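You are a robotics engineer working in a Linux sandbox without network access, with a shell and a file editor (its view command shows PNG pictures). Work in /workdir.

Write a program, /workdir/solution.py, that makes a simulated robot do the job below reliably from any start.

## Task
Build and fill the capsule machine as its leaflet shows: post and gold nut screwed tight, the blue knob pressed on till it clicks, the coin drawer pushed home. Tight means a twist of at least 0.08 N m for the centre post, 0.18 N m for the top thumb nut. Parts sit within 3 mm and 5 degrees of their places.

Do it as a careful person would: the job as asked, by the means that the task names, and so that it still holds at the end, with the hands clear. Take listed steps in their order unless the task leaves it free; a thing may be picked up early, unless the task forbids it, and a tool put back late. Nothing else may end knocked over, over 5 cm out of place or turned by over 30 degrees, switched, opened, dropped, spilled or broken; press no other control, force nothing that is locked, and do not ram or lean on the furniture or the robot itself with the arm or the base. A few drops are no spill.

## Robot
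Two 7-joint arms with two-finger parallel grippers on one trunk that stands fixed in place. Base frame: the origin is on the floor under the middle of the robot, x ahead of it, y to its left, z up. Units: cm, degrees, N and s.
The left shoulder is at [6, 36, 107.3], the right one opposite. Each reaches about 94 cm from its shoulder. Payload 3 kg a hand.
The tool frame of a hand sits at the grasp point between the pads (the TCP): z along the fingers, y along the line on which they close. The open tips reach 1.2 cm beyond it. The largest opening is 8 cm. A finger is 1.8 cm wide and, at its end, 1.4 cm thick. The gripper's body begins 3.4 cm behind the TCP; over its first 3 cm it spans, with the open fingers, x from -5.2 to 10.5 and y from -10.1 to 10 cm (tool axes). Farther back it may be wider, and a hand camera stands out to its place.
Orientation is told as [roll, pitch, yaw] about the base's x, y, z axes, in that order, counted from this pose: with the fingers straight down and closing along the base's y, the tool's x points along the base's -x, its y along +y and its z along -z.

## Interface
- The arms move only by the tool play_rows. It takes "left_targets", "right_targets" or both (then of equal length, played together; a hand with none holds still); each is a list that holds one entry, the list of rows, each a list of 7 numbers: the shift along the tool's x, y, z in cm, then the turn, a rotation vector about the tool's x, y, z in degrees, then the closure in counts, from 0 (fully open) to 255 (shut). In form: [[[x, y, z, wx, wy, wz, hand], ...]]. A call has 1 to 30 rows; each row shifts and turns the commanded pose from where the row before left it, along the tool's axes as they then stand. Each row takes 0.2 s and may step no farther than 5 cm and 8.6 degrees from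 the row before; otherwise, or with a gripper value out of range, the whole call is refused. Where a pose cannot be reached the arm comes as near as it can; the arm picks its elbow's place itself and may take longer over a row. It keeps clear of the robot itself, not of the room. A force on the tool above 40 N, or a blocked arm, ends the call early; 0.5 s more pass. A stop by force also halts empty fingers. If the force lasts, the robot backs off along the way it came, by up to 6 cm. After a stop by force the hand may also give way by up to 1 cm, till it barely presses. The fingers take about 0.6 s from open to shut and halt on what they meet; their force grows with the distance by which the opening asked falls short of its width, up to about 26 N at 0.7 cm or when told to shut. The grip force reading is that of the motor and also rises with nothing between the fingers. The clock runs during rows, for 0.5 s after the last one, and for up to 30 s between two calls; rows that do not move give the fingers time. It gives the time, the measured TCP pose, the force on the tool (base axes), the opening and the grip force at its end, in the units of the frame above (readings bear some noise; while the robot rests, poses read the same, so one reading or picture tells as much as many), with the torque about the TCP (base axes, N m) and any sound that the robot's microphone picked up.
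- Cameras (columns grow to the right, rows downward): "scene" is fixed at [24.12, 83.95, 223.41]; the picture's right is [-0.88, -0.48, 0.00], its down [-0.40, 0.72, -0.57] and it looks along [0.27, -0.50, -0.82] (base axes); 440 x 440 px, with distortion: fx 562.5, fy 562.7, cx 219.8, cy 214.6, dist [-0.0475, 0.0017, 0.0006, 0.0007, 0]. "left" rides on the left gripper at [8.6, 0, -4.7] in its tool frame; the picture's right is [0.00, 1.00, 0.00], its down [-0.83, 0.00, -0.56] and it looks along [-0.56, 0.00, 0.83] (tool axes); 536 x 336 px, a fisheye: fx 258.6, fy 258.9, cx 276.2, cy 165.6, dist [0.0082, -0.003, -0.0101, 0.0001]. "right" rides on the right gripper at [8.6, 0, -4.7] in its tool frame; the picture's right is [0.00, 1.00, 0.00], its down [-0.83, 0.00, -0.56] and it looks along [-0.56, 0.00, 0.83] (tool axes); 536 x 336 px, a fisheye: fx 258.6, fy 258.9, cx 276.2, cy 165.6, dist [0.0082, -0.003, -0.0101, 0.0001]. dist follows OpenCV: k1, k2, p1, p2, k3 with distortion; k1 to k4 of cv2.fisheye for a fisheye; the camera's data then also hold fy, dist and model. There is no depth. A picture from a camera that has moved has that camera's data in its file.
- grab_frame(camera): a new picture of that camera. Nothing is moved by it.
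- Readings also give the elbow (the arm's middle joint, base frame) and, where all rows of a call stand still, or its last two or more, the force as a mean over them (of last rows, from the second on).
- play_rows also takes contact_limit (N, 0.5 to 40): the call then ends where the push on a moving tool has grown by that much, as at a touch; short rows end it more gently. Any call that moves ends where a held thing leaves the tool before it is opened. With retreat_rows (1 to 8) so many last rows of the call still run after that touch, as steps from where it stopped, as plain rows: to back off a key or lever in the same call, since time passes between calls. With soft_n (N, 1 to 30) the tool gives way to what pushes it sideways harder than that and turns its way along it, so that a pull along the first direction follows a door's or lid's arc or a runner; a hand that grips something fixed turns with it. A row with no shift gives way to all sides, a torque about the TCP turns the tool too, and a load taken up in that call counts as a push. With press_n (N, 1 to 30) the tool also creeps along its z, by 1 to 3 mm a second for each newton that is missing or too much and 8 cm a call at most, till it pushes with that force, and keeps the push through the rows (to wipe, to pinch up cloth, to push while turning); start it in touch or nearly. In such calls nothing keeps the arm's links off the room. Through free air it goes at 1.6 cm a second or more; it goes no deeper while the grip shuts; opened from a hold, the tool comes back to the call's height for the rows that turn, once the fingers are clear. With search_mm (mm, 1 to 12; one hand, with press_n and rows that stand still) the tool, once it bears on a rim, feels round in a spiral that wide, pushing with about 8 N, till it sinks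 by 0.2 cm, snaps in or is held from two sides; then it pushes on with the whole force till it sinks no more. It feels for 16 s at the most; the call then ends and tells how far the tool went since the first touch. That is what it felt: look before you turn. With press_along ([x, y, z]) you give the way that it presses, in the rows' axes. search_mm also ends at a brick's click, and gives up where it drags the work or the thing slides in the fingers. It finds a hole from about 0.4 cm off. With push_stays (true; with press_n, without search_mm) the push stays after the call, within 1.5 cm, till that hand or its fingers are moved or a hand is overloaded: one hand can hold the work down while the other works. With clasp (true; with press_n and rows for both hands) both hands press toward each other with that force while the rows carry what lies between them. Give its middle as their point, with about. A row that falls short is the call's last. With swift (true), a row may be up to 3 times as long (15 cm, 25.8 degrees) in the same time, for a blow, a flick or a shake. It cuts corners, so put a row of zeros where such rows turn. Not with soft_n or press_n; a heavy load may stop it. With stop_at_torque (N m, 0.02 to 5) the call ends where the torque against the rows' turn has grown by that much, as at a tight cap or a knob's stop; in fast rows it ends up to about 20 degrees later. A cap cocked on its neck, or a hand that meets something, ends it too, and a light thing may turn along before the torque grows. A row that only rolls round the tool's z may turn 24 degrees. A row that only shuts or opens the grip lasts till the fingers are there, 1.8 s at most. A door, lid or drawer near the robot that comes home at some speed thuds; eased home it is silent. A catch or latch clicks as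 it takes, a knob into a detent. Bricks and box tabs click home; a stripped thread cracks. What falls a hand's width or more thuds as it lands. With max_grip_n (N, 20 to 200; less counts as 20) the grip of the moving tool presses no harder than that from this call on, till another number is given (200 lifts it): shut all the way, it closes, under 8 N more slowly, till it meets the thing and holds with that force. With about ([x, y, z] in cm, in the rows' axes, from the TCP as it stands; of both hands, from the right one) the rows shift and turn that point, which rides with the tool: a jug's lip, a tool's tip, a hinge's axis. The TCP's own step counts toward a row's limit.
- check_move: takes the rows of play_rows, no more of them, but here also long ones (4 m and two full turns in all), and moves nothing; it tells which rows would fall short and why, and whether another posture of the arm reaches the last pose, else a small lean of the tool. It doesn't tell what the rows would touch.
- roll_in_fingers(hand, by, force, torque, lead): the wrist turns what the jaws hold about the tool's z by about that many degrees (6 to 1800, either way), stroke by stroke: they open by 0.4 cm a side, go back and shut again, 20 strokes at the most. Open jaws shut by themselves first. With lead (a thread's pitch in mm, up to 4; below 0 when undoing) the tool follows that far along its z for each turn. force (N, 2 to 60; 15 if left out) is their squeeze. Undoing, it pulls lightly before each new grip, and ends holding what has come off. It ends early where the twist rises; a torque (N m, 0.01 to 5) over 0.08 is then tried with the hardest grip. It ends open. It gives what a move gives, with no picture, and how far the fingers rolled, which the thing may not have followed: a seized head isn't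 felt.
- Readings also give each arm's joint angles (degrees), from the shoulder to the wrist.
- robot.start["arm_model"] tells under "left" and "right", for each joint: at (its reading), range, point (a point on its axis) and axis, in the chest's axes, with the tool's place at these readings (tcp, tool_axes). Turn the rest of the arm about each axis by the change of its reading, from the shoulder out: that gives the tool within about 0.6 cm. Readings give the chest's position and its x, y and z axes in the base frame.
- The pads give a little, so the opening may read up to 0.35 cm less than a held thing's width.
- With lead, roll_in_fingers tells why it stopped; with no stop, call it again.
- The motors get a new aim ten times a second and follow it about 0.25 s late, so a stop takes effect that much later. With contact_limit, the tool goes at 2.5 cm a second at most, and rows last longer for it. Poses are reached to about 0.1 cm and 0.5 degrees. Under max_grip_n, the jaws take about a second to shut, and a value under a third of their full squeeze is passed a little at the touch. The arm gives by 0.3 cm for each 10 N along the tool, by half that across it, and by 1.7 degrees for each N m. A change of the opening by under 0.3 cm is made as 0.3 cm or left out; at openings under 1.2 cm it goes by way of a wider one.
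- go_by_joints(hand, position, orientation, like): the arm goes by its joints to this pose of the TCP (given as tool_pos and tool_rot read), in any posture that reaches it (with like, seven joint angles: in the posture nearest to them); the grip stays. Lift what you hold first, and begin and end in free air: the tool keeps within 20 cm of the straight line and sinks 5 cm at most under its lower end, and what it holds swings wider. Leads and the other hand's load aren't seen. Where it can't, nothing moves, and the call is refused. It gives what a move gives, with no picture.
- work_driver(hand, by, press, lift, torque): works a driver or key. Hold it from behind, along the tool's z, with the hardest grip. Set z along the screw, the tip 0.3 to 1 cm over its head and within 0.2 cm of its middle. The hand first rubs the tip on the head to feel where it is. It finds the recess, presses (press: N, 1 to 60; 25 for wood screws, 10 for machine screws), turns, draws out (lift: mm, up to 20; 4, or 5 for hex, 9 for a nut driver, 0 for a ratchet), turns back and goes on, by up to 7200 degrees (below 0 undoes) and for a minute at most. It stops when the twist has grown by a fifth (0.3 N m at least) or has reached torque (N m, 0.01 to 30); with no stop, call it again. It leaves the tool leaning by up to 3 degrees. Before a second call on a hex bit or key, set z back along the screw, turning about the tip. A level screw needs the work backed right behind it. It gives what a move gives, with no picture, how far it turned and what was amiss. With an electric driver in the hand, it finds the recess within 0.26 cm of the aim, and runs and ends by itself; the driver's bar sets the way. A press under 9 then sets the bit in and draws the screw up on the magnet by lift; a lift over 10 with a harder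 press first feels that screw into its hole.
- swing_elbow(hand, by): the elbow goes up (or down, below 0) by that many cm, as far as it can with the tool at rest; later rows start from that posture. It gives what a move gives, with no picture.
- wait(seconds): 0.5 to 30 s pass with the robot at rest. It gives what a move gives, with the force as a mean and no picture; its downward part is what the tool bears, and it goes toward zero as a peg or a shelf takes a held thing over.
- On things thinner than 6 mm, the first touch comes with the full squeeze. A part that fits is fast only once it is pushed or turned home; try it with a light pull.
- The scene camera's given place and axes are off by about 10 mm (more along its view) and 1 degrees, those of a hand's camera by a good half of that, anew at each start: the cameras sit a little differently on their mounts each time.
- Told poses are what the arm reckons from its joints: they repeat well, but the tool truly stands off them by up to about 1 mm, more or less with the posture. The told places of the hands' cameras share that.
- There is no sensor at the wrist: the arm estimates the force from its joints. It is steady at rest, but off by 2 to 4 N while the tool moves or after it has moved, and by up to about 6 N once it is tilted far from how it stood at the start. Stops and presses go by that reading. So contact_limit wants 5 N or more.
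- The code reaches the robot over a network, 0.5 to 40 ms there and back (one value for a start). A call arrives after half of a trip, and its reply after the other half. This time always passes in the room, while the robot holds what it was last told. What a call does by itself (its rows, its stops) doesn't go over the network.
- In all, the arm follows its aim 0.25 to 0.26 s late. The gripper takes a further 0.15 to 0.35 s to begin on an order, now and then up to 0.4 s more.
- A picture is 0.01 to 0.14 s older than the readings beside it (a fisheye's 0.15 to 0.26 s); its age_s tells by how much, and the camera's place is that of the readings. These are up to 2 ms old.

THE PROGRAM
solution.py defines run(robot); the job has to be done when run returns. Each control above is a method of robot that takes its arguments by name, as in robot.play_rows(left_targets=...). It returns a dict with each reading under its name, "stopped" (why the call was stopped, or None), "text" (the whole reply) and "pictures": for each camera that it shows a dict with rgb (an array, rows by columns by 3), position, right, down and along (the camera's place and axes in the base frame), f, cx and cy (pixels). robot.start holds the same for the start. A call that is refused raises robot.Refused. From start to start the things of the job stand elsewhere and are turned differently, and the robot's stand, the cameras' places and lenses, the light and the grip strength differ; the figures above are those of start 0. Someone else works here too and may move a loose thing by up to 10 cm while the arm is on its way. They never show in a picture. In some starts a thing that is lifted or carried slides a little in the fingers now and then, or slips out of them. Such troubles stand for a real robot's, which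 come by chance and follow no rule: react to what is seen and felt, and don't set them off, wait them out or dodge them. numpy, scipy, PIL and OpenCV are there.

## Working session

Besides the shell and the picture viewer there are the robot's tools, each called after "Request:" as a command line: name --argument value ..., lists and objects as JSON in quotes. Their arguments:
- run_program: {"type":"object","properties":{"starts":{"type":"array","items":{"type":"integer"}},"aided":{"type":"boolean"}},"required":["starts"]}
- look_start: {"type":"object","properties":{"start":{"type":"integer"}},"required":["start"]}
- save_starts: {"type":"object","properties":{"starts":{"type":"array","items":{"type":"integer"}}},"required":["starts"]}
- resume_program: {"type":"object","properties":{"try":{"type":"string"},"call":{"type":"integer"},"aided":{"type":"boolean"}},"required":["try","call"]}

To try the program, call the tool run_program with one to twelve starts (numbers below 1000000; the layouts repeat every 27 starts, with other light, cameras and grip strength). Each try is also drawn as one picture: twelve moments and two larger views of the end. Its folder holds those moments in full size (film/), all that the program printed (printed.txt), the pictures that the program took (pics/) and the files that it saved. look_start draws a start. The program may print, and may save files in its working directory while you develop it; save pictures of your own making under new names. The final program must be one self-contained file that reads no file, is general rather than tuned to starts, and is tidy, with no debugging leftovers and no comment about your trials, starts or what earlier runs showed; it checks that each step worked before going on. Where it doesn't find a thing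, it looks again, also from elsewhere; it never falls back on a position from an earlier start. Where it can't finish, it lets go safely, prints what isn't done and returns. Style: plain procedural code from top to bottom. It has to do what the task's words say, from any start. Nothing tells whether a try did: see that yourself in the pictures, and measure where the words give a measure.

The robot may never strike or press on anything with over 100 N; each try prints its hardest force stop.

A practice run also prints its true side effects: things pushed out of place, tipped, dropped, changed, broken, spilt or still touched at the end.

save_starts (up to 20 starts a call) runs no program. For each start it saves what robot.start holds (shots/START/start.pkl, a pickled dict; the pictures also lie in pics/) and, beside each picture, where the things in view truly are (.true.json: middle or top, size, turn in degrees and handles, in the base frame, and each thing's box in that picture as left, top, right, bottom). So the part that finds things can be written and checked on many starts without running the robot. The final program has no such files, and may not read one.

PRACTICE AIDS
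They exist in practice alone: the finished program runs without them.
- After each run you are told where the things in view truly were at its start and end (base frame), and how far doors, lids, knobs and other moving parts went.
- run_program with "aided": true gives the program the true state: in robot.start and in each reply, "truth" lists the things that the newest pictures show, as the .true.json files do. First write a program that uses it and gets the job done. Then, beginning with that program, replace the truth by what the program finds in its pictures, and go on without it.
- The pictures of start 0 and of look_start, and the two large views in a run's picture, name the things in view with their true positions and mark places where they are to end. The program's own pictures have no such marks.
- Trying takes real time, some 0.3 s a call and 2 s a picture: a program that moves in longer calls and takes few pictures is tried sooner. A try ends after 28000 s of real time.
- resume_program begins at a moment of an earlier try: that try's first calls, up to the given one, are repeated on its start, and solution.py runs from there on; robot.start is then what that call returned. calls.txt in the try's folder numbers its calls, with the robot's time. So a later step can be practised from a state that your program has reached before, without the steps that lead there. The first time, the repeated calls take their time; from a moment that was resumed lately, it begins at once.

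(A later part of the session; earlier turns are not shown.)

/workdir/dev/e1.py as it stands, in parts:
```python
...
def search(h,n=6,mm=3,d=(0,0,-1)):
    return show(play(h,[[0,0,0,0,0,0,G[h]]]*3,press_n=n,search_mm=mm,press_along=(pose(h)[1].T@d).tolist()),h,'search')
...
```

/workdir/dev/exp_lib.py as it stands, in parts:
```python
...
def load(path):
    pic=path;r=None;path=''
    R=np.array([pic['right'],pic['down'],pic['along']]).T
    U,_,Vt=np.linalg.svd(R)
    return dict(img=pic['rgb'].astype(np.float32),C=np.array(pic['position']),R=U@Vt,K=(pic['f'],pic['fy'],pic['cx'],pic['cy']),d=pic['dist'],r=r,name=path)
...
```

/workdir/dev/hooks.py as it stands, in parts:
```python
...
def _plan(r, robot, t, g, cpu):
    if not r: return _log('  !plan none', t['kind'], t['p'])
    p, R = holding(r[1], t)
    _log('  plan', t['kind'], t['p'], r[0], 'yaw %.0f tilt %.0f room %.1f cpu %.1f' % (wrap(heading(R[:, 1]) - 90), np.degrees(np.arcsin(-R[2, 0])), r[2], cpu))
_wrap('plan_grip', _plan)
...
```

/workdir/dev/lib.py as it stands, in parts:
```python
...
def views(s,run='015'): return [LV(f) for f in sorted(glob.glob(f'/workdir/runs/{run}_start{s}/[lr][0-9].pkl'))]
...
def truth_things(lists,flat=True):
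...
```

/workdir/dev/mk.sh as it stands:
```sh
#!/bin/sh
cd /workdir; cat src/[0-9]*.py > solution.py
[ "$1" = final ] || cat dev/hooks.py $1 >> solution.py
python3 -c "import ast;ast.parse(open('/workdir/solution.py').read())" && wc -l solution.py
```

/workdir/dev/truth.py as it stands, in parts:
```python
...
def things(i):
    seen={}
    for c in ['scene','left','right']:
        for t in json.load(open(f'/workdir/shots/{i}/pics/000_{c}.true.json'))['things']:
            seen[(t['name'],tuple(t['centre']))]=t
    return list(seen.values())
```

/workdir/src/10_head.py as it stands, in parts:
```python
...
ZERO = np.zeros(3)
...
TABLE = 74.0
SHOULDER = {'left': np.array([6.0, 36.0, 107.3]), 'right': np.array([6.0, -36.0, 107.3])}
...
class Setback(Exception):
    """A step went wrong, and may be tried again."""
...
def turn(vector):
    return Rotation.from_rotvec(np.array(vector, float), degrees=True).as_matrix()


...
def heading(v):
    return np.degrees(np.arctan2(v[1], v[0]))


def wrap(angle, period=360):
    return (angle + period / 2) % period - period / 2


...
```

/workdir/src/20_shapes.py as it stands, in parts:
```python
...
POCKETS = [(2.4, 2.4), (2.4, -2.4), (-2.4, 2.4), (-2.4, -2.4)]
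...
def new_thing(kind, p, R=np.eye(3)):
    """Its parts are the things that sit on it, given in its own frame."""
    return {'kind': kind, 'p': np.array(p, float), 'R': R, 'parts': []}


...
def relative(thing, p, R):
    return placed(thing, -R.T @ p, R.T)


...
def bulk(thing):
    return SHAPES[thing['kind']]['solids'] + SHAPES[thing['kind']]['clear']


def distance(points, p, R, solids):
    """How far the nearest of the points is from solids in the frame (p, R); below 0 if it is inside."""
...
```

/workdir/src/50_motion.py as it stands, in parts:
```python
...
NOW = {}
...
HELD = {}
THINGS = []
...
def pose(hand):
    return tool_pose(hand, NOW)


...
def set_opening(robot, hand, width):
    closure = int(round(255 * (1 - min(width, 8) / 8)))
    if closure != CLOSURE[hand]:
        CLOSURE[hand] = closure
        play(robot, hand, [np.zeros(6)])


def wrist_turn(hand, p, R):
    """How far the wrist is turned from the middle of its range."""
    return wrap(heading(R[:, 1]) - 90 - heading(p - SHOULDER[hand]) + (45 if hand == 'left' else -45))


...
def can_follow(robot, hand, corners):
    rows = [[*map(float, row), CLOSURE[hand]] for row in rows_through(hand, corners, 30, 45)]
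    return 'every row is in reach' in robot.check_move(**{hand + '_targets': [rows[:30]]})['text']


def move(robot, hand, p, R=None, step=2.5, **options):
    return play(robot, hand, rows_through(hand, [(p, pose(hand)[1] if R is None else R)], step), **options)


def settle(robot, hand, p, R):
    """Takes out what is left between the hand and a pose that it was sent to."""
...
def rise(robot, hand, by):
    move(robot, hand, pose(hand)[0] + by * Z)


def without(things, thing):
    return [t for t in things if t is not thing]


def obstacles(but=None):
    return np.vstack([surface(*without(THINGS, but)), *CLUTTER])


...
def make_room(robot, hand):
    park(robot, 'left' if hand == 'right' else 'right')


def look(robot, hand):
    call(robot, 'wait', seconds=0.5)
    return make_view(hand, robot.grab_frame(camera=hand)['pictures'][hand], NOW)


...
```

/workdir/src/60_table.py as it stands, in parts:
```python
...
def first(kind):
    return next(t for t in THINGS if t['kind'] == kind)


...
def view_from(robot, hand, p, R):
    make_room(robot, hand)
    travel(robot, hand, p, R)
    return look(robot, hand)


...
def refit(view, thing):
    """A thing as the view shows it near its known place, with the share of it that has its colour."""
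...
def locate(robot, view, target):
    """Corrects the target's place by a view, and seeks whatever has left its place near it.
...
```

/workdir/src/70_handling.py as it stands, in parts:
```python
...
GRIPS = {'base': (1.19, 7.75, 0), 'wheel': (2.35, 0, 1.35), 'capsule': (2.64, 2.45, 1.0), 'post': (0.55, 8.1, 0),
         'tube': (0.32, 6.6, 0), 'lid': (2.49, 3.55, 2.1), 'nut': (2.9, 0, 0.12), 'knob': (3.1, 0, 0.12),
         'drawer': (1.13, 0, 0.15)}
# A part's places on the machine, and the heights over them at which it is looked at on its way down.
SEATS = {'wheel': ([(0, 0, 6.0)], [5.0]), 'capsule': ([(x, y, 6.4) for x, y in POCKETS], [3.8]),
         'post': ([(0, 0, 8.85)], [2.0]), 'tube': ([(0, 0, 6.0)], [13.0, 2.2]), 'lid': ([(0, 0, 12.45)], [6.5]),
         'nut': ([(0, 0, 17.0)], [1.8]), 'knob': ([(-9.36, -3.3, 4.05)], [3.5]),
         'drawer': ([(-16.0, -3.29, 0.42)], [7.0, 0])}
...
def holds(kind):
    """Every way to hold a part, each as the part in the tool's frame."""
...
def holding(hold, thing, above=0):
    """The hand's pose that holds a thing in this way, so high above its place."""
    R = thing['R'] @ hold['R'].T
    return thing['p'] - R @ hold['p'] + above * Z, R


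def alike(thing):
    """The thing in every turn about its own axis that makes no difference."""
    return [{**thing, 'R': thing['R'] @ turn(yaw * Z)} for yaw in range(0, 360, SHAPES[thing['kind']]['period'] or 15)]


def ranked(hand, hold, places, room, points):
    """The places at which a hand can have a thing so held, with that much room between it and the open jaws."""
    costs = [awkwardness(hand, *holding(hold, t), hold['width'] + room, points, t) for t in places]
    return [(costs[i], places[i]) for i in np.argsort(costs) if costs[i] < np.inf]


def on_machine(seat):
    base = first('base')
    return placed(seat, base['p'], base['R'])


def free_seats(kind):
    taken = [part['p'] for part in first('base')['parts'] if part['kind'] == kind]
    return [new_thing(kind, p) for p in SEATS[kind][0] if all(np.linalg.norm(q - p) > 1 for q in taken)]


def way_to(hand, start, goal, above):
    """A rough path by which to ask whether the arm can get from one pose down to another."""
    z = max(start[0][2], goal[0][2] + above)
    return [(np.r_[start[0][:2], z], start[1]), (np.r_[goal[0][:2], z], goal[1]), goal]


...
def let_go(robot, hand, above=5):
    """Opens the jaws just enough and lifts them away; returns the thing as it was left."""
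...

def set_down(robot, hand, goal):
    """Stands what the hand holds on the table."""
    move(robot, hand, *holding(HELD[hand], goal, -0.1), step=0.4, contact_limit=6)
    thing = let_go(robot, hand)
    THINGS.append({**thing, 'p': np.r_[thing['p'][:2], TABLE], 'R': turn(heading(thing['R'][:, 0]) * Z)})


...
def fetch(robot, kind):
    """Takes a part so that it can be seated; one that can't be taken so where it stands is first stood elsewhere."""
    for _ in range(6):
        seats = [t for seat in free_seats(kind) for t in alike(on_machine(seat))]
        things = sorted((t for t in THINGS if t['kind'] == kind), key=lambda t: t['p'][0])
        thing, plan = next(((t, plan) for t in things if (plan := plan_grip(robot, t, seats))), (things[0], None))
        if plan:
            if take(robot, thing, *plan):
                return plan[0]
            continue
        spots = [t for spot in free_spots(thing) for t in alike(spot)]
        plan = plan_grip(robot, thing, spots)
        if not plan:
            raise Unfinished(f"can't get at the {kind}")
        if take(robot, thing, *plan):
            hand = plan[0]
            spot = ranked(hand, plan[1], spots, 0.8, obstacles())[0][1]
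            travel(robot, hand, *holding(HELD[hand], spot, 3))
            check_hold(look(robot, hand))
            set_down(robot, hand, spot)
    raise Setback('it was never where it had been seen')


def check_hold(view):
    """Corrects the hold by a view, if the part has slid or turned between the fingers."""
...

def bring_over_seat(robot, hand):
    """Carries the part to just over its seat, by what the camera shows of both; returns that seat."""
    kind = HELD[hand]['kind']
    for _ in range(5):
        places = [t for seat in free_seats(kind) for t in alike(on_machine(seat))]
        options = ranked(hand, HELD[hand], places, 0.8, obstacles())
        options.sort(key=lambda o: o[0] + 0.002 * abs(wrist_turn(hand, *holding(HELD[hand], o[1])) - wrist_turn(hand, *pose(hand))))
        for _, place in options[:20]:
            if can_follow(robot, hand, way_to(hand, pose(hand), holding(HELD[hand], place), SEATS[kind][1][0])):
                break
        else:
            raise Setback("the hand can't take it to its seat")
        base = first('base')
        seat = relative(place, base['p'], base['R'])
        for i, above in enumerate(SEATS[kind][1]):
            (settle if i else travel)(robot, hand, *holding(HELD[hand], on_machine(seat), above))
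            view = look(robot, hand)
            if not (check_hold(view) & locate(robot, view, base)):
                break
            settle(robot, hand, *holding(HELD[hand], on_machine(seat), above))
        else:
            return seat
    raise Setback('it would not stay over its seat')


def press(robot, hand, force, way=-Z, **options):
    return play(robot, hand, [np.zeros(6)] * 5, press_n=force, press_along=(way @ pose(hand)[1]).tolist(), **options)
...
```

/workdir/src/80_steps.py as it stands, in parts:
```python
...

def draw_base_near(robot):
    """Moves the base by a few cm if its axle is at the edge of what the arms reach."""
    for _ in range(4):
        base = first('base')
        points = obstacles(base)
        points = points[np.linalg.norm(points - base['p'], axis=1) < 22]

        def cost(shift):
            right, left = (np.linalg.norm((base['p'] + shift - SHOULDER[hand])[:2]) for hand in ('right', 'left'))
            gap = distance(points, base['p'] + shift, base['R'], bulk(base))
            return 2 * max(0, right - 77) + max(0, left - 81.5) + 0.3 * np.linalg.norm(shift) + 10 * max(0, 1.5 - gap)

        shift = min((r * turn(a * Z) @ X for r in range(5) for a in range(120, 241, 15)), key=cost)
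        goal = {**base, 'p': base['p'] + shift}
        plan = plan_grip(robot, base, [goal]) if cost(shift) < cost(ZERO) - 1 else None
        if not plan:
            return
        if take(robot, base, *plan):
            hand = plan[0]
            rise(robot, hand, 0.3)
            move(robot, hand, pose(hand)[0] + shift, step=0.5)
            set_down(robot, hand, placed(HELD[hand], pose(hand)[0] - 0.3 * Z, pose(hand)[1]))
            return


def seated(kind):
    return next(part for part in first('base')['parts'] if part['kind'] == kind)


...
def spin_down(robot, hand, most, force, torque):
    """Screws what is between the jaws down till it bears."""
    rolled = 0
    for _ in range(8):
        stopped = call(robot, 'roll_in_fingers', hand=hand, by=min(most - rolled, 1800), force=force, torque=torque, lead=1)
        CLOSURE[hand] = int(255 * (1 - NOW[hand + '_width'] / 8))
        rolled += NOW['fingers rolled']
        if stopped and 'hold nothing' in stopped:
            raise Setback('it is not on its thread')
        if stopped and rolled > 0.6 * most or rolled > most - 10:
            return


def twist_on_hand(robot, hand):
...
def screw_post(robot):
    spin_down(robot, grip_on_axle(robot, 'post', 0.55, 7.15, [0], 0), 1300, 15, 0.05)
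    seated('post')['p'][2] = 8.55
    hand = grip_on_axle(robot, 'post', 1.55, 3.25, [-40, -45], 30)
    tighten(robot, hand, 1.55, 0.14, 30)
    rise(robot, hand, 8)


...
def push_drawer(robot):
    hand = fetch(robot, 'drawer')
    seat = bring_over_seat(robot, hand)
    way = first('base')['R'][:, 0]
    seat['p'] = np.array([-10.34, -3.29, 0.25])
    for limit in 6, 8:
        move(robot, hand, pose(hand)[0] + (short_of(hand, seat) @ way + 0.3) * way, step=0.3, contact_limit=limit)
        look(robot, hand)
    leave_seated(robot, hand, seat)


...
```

```bash
cd /workdir && wc -l src/* && cat > dev/ed.py <<'E'
def sub(f,a,b,n=1):
    f='/workdir/src/'+f if '/' not in f else f
    s=open(f).read(); assert a in s,(f,a); open(f,'w').write(s.replace(a,b) if n==0 else s.replace(a,b,n))
def setdef(f,name,text):
    import re
    f='/workdir/src/'+f
    s=open(f).read(); i=s.index('def %s('%name); m=re.search(r'\n\n\n(?=\S)|\n*\Z',s[i:]); 
    rest=s[i+m.end():]
    open(f,'w').write(s[:i]+(text.strip('\n')+'\n\n\n' if text.strip() else '')+rest)
E
python3 - <<'E'
exec(open('/workdir/dev/ed.py').read())
setdef('70_handling.py','plan_grip','''
def grip_options(thing, goals):
    """Ways to take a thing and put it at one of the goals, the best first. In a tight corner the jaws open
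    less, or they stand off to one side of a squat thing and sweep it to their middle as they shut."""
    points, options = obstacles(thing), []
    styles = [(2.0, 0), (1.0, 0)] + [(4.8, 1.9), (4.8, -1.9)] * (thing['kind'] in ('nut', 'knob', 'capsule'))
    for room, sweep in styles:
        for hand in SHOULDER:
            for hold in holds(thing['kind']):
                grip = {**hold, 'p': hold['p'] + sweep * Y, 'sweep': sweep, 'room': room}
                picks = ranked(hand, grip, alike(thing), room, points)[:4]
                ends = ranked(hand, hold, goals, 0.8, points)[:2] if picks and goals else [(0, None)]
                options += [(a + b + abs(room - 2) / 2, hand, grip, pick, end and holding(hold, end))
                            for a, pick in picks for b, end in ends]
        options.sort(key=lambda option: option[0])
        if options and options[0][0] < 1.5:
            break
    return options


def plan_grip(robot, thing, goals):
    """The hand and the grip of the best of those ways that the arm can follow."""
    for _, hand, grip, pick, goal in grip_options(thing, goals)[:60]:
        make_room(robot, hand)
        start = holding(grip, pick)
        if can_follow(robot, hand, way_to(hand, pose(hand), start, 7) + way_to(hand, start, goal, 7)):
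            thing['R'] = pick['R']
            return hand, grip
    return None
''')
setdef('70_handling.py','take','''
def take(robot, thing, hand, grip):
    """Grips a thing where it stands. Returns False if things have been moved, so that a new plan is needed."""
    set_opening(robot, hand, grip['width'] + grip['room'])
    if not locate(robot, view_from(robot, hand, *holding(grip, thing, 7)), thing):
        return False
    settle(robot, hand, *holding(grip, thing, 3.5))
    if move(robot, hand, *holding(grip, thing), step=0.5, contact_limit=8):
        raise Setback('the open fingers met something')
    if not locate(robot, look(robot, hand), thing):
        return False
    settle(robot, hand, *holding(grip, thing))
    set_opening(robot, hand, 0)
    view = look(robot, hand)
    thing['p'] = thing['p'] - grip['sweep'] * view['R'][:, 1]
    if abs(NOW[hand + '_width'] - grip['width']) > 0.25:
        set_opening(robot, hand, grip['width'] + grip['room'])
        raise Setback('the fingers did not close on it as they should')
    held = relative(refit(view, thing), *pose(hand))
    held['p'][1] = grip['p'][1] - grip['sweep']
    HELD[hand] = {**held, 'width': NOW[hand + '_width']}
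    THINGS[:] = without(THINGS, thing)
    return True
''')
E
cat > /tmp/a.py <<'E'
exec(open('/workdir/dev/lib.py').read())
import json
for s in range(14):
    L=[json.load(open(f)) for f in glob.glob(f'/workdir/shots/{s}/pics/*.true.json')]
    if 1<=s<=12: L=[v['truth'] for v in views(s)]
    T=truth_things(L);THINGS[:]=[]
    for t in T:
        if all(np.linalg.norm(t['p']-u['p'])>1 or t['kind']!=u['kind'] for u in THINGS): THINGS.append(t)
    b=first('base');p0=b['p'];
    try: n=first('nut')
    except: continue
    allp=obstacles(b);ALL=list(THINGS)
    out=[]
    for r,a in ((0,0),(4.5,165),(4.5,180),(4.5,200),(4.5,220)):
        b['p']=p0+r*turn(a*Z)@X;b['parts']=[]
        gap=distance(allp,b['p'],b['R'],bulk(b))
        THINGS[:]=[t for t in ALL if t['kind']!='wheel']
        o=grip_options(n,[]);lo='%.1f/%.0f'%(o[0][0],o[0][2]['sweep']) if o else '--'
        b['parts']=[new_thing(k,SEATS[k][0][0]) for k in('post','tube','lid')]
        THINGS[:]=[t for t in ALL if t['kind'] in('base','nut','holder','knob','drawer')]
        o=grip_options(n,[]);hi='%.1f/%.0f'%(o[0][0],o[0][2]['sweep']) if o else '--'
        out.append('gap %.1f %s %s |'%(gap,lo,hi))
    print(s,p0[:2].round(1),n['p'][:2],*out)
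E
python3 /tmp/a.py
```

```text
   55 src/10_head.py
  164 src/20_shapes.py
  180 src/30_vision.py
  154 src/40_find.py
  166 src/50_motion.py
  136 src/60_table.py
  223 src/70_handling.py
  157 src/80_steps.py
 1235 totalTraceback (most recent call last):
  File "/tmp/a.py", line 6, in <module>
    T=truth_things(L);THINGS[:]=[]
  File "<string>", line 14, in truth_things
TypeError: string indices must be integers, not 'str'
```

```bash
cd /workdir && sed -i "s/^    if 1<=s<=12: L=/    L=[l if isinstance(l,list) else l.get('things',l) for l in L]\n    if 1<=s<=12: L=/" /tmp/a.py && python3 /tmp/a.py
```

```text
0 [78.1 -5.9] [88.9  8.4] gap 4.1 8.9/2 6.1/2 | gap 3.7 4.8/0 1.6/0 | gap 2.6 4.3/0 1.6/0 | gap 1.5 3.5/0 1.6/0 | gap 1.5 3.5/0 1.7/0 |
1 [80.  -5.5] [81.5  9. ] gap 3.8 -- 0.4/0 | gap 2.5 -- 0.6/0 | gap 1.9 8.1/2 0.4/0 | gap 2.0 1.8/2 0.1/0 | gap 0.8 1.8/2 -0.1/0 |
2 [78.7 -5. ] [83.5  8.7] gap 4.8 -- 1.4/0 | gap 4.4 -- 2.4/2 | gap 4.8 7.7/2 1.4/0 | gap 3.2 1.6/0 0.9/0 | gap 2.0 1.0/0 0.9/0 |
3 [76.4 -5.1] [89.5  8.3] gap 4.6 -- 7.4/2 | gap 3.0 -- 2.1/0 | gap 2.0 -- 2.1/0 | gap 0.8 -- 2.1/0 | gap 0.2 -- 1.8/0 |
4 [78.4 -6.2] [81.4  5.9] gap 3.2 7.6/-2 1.5/0 | gap 2.5 7.6/-2 1.5/0 | gap 3.0 7.1/-2 1.5/0 | gap 1.7 2.5/2 0.8/0 | gap 0.2 1.8/2 0.7/0 |
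5 [76.2 -6.6] [87.5  9.6] gap 4.4 -- 1.0/0 | gap 4.5 -- 0.8/0 | gap 4.0 -- 0.2/0 | gap 2.5 -- 0.2/0 | gap 1.3 -- 0.2/0 |
6 [75.9 -6.8] [84.8  8.5] gap 2.6 4.2/0 1.3/2 | gap 3.8 2.8/-2 0.6/0 | gap 3.3 1.5/0 0.3/0 | gap 1.8 1.5/0 -0.1/0 | gap 0.3 1.5/0 -0.3/0 |
7 [76.6 -6. ] [84.5  6.5] gap 2.6 -- 3.3/2 | gap -0.0 4.6/2 1.9/2 | gap -0.1 3.3/0 1.8/2 | gap 0.0 1.8/0 0.7/0 | gap -0.3 1.5/0 1.4/0 |
8 [77.5 -5.2] [84.  6.] gap 2.2 -- 4.2/2 | gap 0.4 -- 5.3/2 | gap 0.1 -- 2.0/2 | gap 0.1 5.0/2 1.9/2 | gap 0.9 3.2/2 1.6/0 |
9 [75.3 -4.8] [80.6  8.1] gap 4.0 0.6/0 0.5/0 | gap 2.9 1.1/2 0.5/0 | gap 3.6 0.3/0 0.3/0 | gap 2.1 -0.2/0 0.0/0 | gap 0.8 -0.2/0 -0.2/0 |
10 [80.7 -5.9] [84.  11.7] gap 3.5 2.6/2 0.6/0 | gap -0.0 2.5/2 0.5/0 | gap -0.0 2.5/2 0.3/0 | gap 0.3 0.7/0 -0.2/0 | gap 0.9 0.7/0 -0.4/0 |
11 [77.8 -5.3] [81.6 12.6] gap 4.2 0.7/0 -0.5/0 | gap 0.0 -0.2/0 -0.4/0 | gap 0.0 -0.2/0 -0.5/0 | gap 0.0 -0.2/0 -0.5/0 | gap 0.6 -0.2/0 -0.6/0 |
12 [80.8 -5.2] [88.9  6.9] gap 3.3 -- -- | gap 2.1 -- -- | gap 1.1 -- -- | gap 0.7 -- 9.5/2 | gap 0.7 -- 5.7/2 |
13 [81.  -4.9] [80.8  9.3] gap 4.2 1.3/2 -0.0/0 | gap 5.0 1.9/0 0.2/0 | gap 4.3 1.1/0 -0.0/0 | gap 2.7 0.9/0 -0.2/0 | gap 1.3 -0.3/0 -0.3/0 |
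```

```bash
cd /workdir && python3 - <<'E'
exec(open('/workdir/dev/ed.py').read())
setdef('80_steps.py','draw_base_near','''
def place_cost(base, shift, points):
    """How badly the base would stand: out of the arms' reach, in the way to the nut, or close to other things."""
    p, nut = base['p'] + shift, first('nut')['p']
    right, left, far = (np.linalg.norm((q - SHOULDER[hand])[:2]) for q, hand in ((p, 'right'), (p, 'left'), (nut, 'left')))
    to_nut, gap = (distance(q, p, base['R'], bulk(base)) for q in (nut[None], points))
    return (2 * max(0, right - 78) + 0.5 * max(0, left - 83) + max(0, np.clip(5 + 1.2 * (far - 82), 6, 11.5) - to_nut)
            + 10 * max(0, 1.3 - gap) + 0.3 * np.linalg.norm(shift) + 10 * max(0, 71 - p[0]))


def draw_base_near(robot):
    """Moves the base by a few cm if the arms need that to work on it and behind it."""
    for _ in range(4):
        base = first('base')
        points = obstacles(base)
        points = points[np.linalg.norm(points - base['p'], axis=1) < 22]
        shift = min((r * turn(a * Z) @ X for r in range(6) for a in range(135, 271, 15)), key=lambda s: place_cost(base, s, points))
        if place_cost(base, shift, points) > place_cost(base, ZERO, points) - 1:
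            return
        plan = plan_grip(robot, base, [{**base, 'p': base['p'] + shift}])
        if not plan:
            return
        if take(robot, base, *plan):
            hand = plan[0]
            p, R = pose(hand)
            rise(robot, hand, 0.6)
            move(robot, hand, p + shift + 0.6 * Z, R, step=0.5)
            move(robot, hand, p + shift, R, step=0.3)
            set_down(robot, hand)
            return
''')
setdef('70_handling.py','set_down','''
def set_down(robot, hand):
    """Leaves what the hand holds standing on the table."""
    thing = let_go(robot, hand)
    THINGS.append({**thing, 'p': np.r_[thing['p'][:2], TABLE], 'R': turn(heading(thing['R'][:, 0]) * Z)})
    locate(robot, look(robot, hand), THINGS[-1])
''')
sub('70_handling.py',"""            spot = ranked(hand, plan[1], spots, 0.8, obstacles())[0][1]
""","""            spot = ranked(hand, HELD[hand], spots, 0.8, obstacles())[0][1]
""")
sub('70_handling.py',"""            set_down(robot, hand, spot)
""","""            move(robot, hand, *holding(HELD[hand], spot, -0.1), step=0.4, contact_limit=6)
            set_down(robot, hand)
""")
sub('80_steps.py',"""    seated('post')['p'][2] = 8.55
""","""    seated('post')['p'][2] = 8.55
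    rise(robot, 'right' if pose('right')[0][2] < pose('left')[0][2] else 'left', 4)
    GRIPS['base'] = (1.55, 11.8, 0)
    draw_base_near(robot)
""")
sub('80_steps.py',"""    rise(robot, 'right' if pose('right')[0][2] < pose('left')[0][2] else 'left', 4)
""","")
sub('80_steps.py',"""        if stopped and rolled > 0.6 * most or rolled > most - 10:
            return
""","""        if stopped and rolled > 0.6 * most or rolled > most - 10:
            break
    rise(robot, hand, 4)
""")
s=open('src/70_handling.py').read()
a=s.index("# A part's places on the machine");b=s.index('TILTS =')
s=s[:a]+'''# A part's places on the machine, and how far off them it is looked at on its way in.
SEATS = {'wheel': ([(0, 0, 6.0)], [5 * Z]), 'capsule': ([(x, y, 6.4) for x, y in POCKETS], [3.8 * Z]),
         'post': ([(0, 0, 8.85)], [2 * Z]), 'tube': ([(0, 0, 6.0)], [13 * Z, 2.2 * Z]),
         'lid': ([(0, 0, 12.45)], [6.5 * Z]), 'nut': ([(0, 0, 17.0)], [1.8 * Z]),
         'knob': ([(-9.36, -3.3, 4.05)], [3.5 * Z]), 'drawer': ([(-10.34, -3.29, 0.25)], [7 * Z - 5.7 * X, 0.17 * Z - 5.7 * X])}
'''+s[b:]
open('src/70_handling.py','w').write(s)
setdef('70_handling.py','bring_over_seat','''
def bring_over_seat(robot, hand):
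    """Carries the part to just off its seat, by what the camera shows of both; returns that seat."""
    kind = HELD[hand]['kind']
    for _ in range(5):
        places = [t for seat in free_seats(kind) for t in alike(on_machine(seat))]
        options = ranked(hand, HELD[hand], places, 0.8, obstacles())
        options.sort(key=lambda o: o[0] + 0.002 * abs(wrist_turn(hand, *holding(HELD[hand], o[1])) - wrist_turn(hand, *pose(hand))))
        for _, place in options[:20]:
            if can_follow(robot, hand, way_to(hand, pose(hand), holding(HELD[hand], place), SEATS[kind][1][0][2])):
                break
        else:
            raise Setback("the hand can't take it to its seat")
        base = first('base')
        seat = relative(place, base['p'], base['R'])
        for i, off in enumerate(SEATS[kind][1]):
            stop = {**seat, 'p': seat['p'] + off}
            (settle if i else travel)(robot, hand, *holding(HELD[hand], on_machine(stop)))
            view = look(robot, hand)
            if not (check_hold(view) & locate(robot, view, base)):
                break
            settle(robot, hand, *holding(HELD[hand], on_machine(stop)))
        else:
            return seat
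    raise Setback('it would not stay over its seat')
''')
sub('80_steps.py',"    seat['p'] = np.array([-10.34, -3.29, 0.25])\n","")
sub('dev/hooks.py',"'yaw %.0f tilt %.0f room %.1f cpu %.1f' % (wrap(heading(R[:, 1]) - 90), np.degrees(np.arcsin(-R[2, 0])), r[2], cpu))","'yaw %.0f tilt %.0f room %.1f cpu %.1f' % (wrap(heading(R[:, 1]) - 90), np.degrees(np.arcsin(-R[2, 0])), r[1]['room'], cpu))")
E
dev/mk.sh; cat > dev/undef.py <<'E'
import ast,builtins,sys,glob
src=''.join(open(f).read() for f in sorted(glob.glob('/workdir/src/[0-9]*.py')))
t=ast.parse(src);defs=set(dir(builtins));use={}
for n in ast.walk(t):
    if isinstance(n,ast.FunctionDef|ast.ClassDef): defs.add(n.name)
    elif isinstance(n,ast.arg): defs.add(n.arg)
    elif isinstance(n,ast.ExceptHandler) and n.name: defs.add(n.name)
    elif isinstance(n,ast.alias): defs.add(n.asname or n.name)
    elif isinstance(n,ast.Name):
        if isinstance(n.ctx,ast.Store): defs.add(n.id)
        else: use[n.id]=1
print('undefined',[u for u in use if u not in defs])
print('unused',[n.name for n in t.body if isinstance(n,ast.FunctionDef) and n.name not in use and n.name!='run'])
names=[n.name for n in t.body if isinstance(n,ast.FunctionDef)];print('dup',{n for n in names if names.count(n)>1})
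print('long',[i+1 for i,l in enumerate(src.split('\n')) if len(l)>125])
E
python3 dev/undef.py
```

```text
1348 solution.py
undefined []
unused ['lean']
dup set()
long [304, 445, 866, 1037, 1109, 1142]
```

Request:
run_program --starts '[1,12]' --aided true

```text
start 1: the program ran to its end; ended at 1188 s after 753 calls; force stops 0; side effects: none; picture: runs/016_start1/film.png
truly, at the start (base frame, cm): capsule machine base middle [76.9, -5.3, 78.8], turned -93.0 degrees; capsule wheel middle [66.3, 12.9, 75.2], turned -83.0 degrees; ring capsule middle [59.2, -11.2, 75.7], turned 80.0 degrees; ring capsule middle [72.7, -18.4, 75.7], turned 158.0 degrees; ring capsule middle [72.9, -26.2, 75.7], turned 95.0 degrees; ring capsule middle [63.0, -21.8, 75.7], turned 152.0 degrees; hopper tube middle [83.7, 20.9, 77.6], turned -66.0 degrees; hopper lid middle [83.3, -22.1, 75.9], turned -103.0 degrees; coin drawer middle [67.1, 27.3, 74.9], turned -86.0 degrees; centre post middle [77.5, 34.2, 78.9], turned -123.0 degrees; top thumb nut middle [81.5, 9.0, 74.9], turned -74.0 degrees; turn knob middle [60.9, 34.9, 74.9], turned -81.0 degrees; tall wire hoop middle [79.0, 42.6, 80.3], turned 0.0 degrees; post holder middle [77.5, 34.2, 75.0], turned -123.0 degrees; low wire hoop middle [79.0, 46.1, 78.5], turned 0.0 degrees
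truly, at the end (base frame, cm): capsule machine base middle [67.8, -1.9, 78.8], turned -98.0 degrees; capsule wheel middle [70.9, -2.4, 81.2], turned -98.0 degrees; ring capsule middle [68.3, -4.5, 82.1], turned 45.0 degrees; ring capsule middle [68.9, 0.3, 82.1], turned 151.0 degrees; ring capsule middle [73.0, -5.0, 82.1], turned 119.0 degrees; hopper tube middle [70.9, -2.3, 83.6], turned -89.0 degrees; hopper lid middle [71.0, -2.4, 88.4], turned -82.0 degrees; coin drawer middle [67.1, 27.3, 74.9], turned -86.0 degrees; top thumb nut middle [70.9, -2.4, 91.3], turned -170.0 degrees; turn knob middle [60.9, 34.9, 74.9], turned -81.0 degrees; tall wire hoop middle [79.0, 42.6, 80.3], turned 0.0 degrees; capsule machine leaflet middle [104.0, -7.3, 87.3], turned -91.0 degrees; low wire hoop middle [79.0, 46.1, 78.5], turned 0.0 degrees; tall wire hoop middle [79.0, 50.2, 80.3], turned 0.0 degrees; hoop block middle [79.0, 48.0, 75.0], turned -90.0 degrees; price ticket middle [79.0, 53.7, 77.0], turned -180.0 degrees

start 12: the program ran to its end; ended at 380 s after 289 calls; force stops 0; side effects: none; picture: runs/016_start12/film.png
truly, at the start (base frame, cm): capsule machine base middle [77.7, -5.6, 78.8], turned -82.0 degrees; capsule wheel middle [68.5, 13.0, 75.2], turned -93.0 degrees; ring capsule middle [69.5, -17.5, 75.7], turned 108.0 degrees; ring capsule middle [70.0, -23.4, 75.7], turned 163.0 degrees; ring capsule middle [63.1, -19.7, 75.7], turned 88.0 degrees; ring capsule middle [62.4, -14.0, 75.7], turned 169.0 degrees; hopper tube middle [84.3, 19.1, 77.6], turned -88.0 degrees; hopper lid middle [79.8, -22.8, 75.9], turned -86.0 degrees; coin drawer middle [66.8, 25.6, 74.9], turned -99.0 degrees; centre post middle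 [81.5, 32.3, 78.9], turned -88.0 degrees; top thumb nut middle [88.9, 6.9, 74.9], turned -95.0 degrees; turn knob middle [68.8, 35.0, 74.9], turned -78.0 degrees; tall wire hoop middle [79.0, 42.6, 80.3], turned 0.0 degrees
truly, at the end (base frame, cm): capsule machine base middle [74.3, -7.5, 78.8], turned -82.0 degrees; capsule wheel middle [77.3, -7.1, 81.2], turned -83.0 degrees; ring capsule middle [69.5, -17.5, 75.7], turned 108.0 degrees; ring capsule middle [70.0, -23.4, 75.7], turned 163.0 degrees; ring capsule middle [63.1, -19.7, 75.7], turned 88.0 degrees; ring capsule middle [75.2, -9.8, 82.1], turned 178.0 degrees; hopper tube middle [84.3, 19.1, 77.6], turned -88.0 degrees; hopper lid middle [79.8, -22.8, 75.9], turned -86.0 degrees; coin drawer middle [66.8, 25.6, 74.9], turned -99.0 degrees; centre post middle [81.5, 32.3, 78.9], turned -88.0 degrees; top thumb nut middle [88.9, 6.9, 74.9], turned -95.0 degrees; turn knob middle [68.8, 35.0, 74.9], turned -78.0 degrees; tall wire hoop middle [79.0, 42.6, 80.3], turned 0.0 degrees; low wire hoop middle [79.0, 46.1, 78.5], turned 0.0 degrees; tall wire hoop middle [79.0, 50.2, 80.3], turned 0.0 degrees; hoop block middle [79.0, 48.0, 75.0], turned -90.0 degrees
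```

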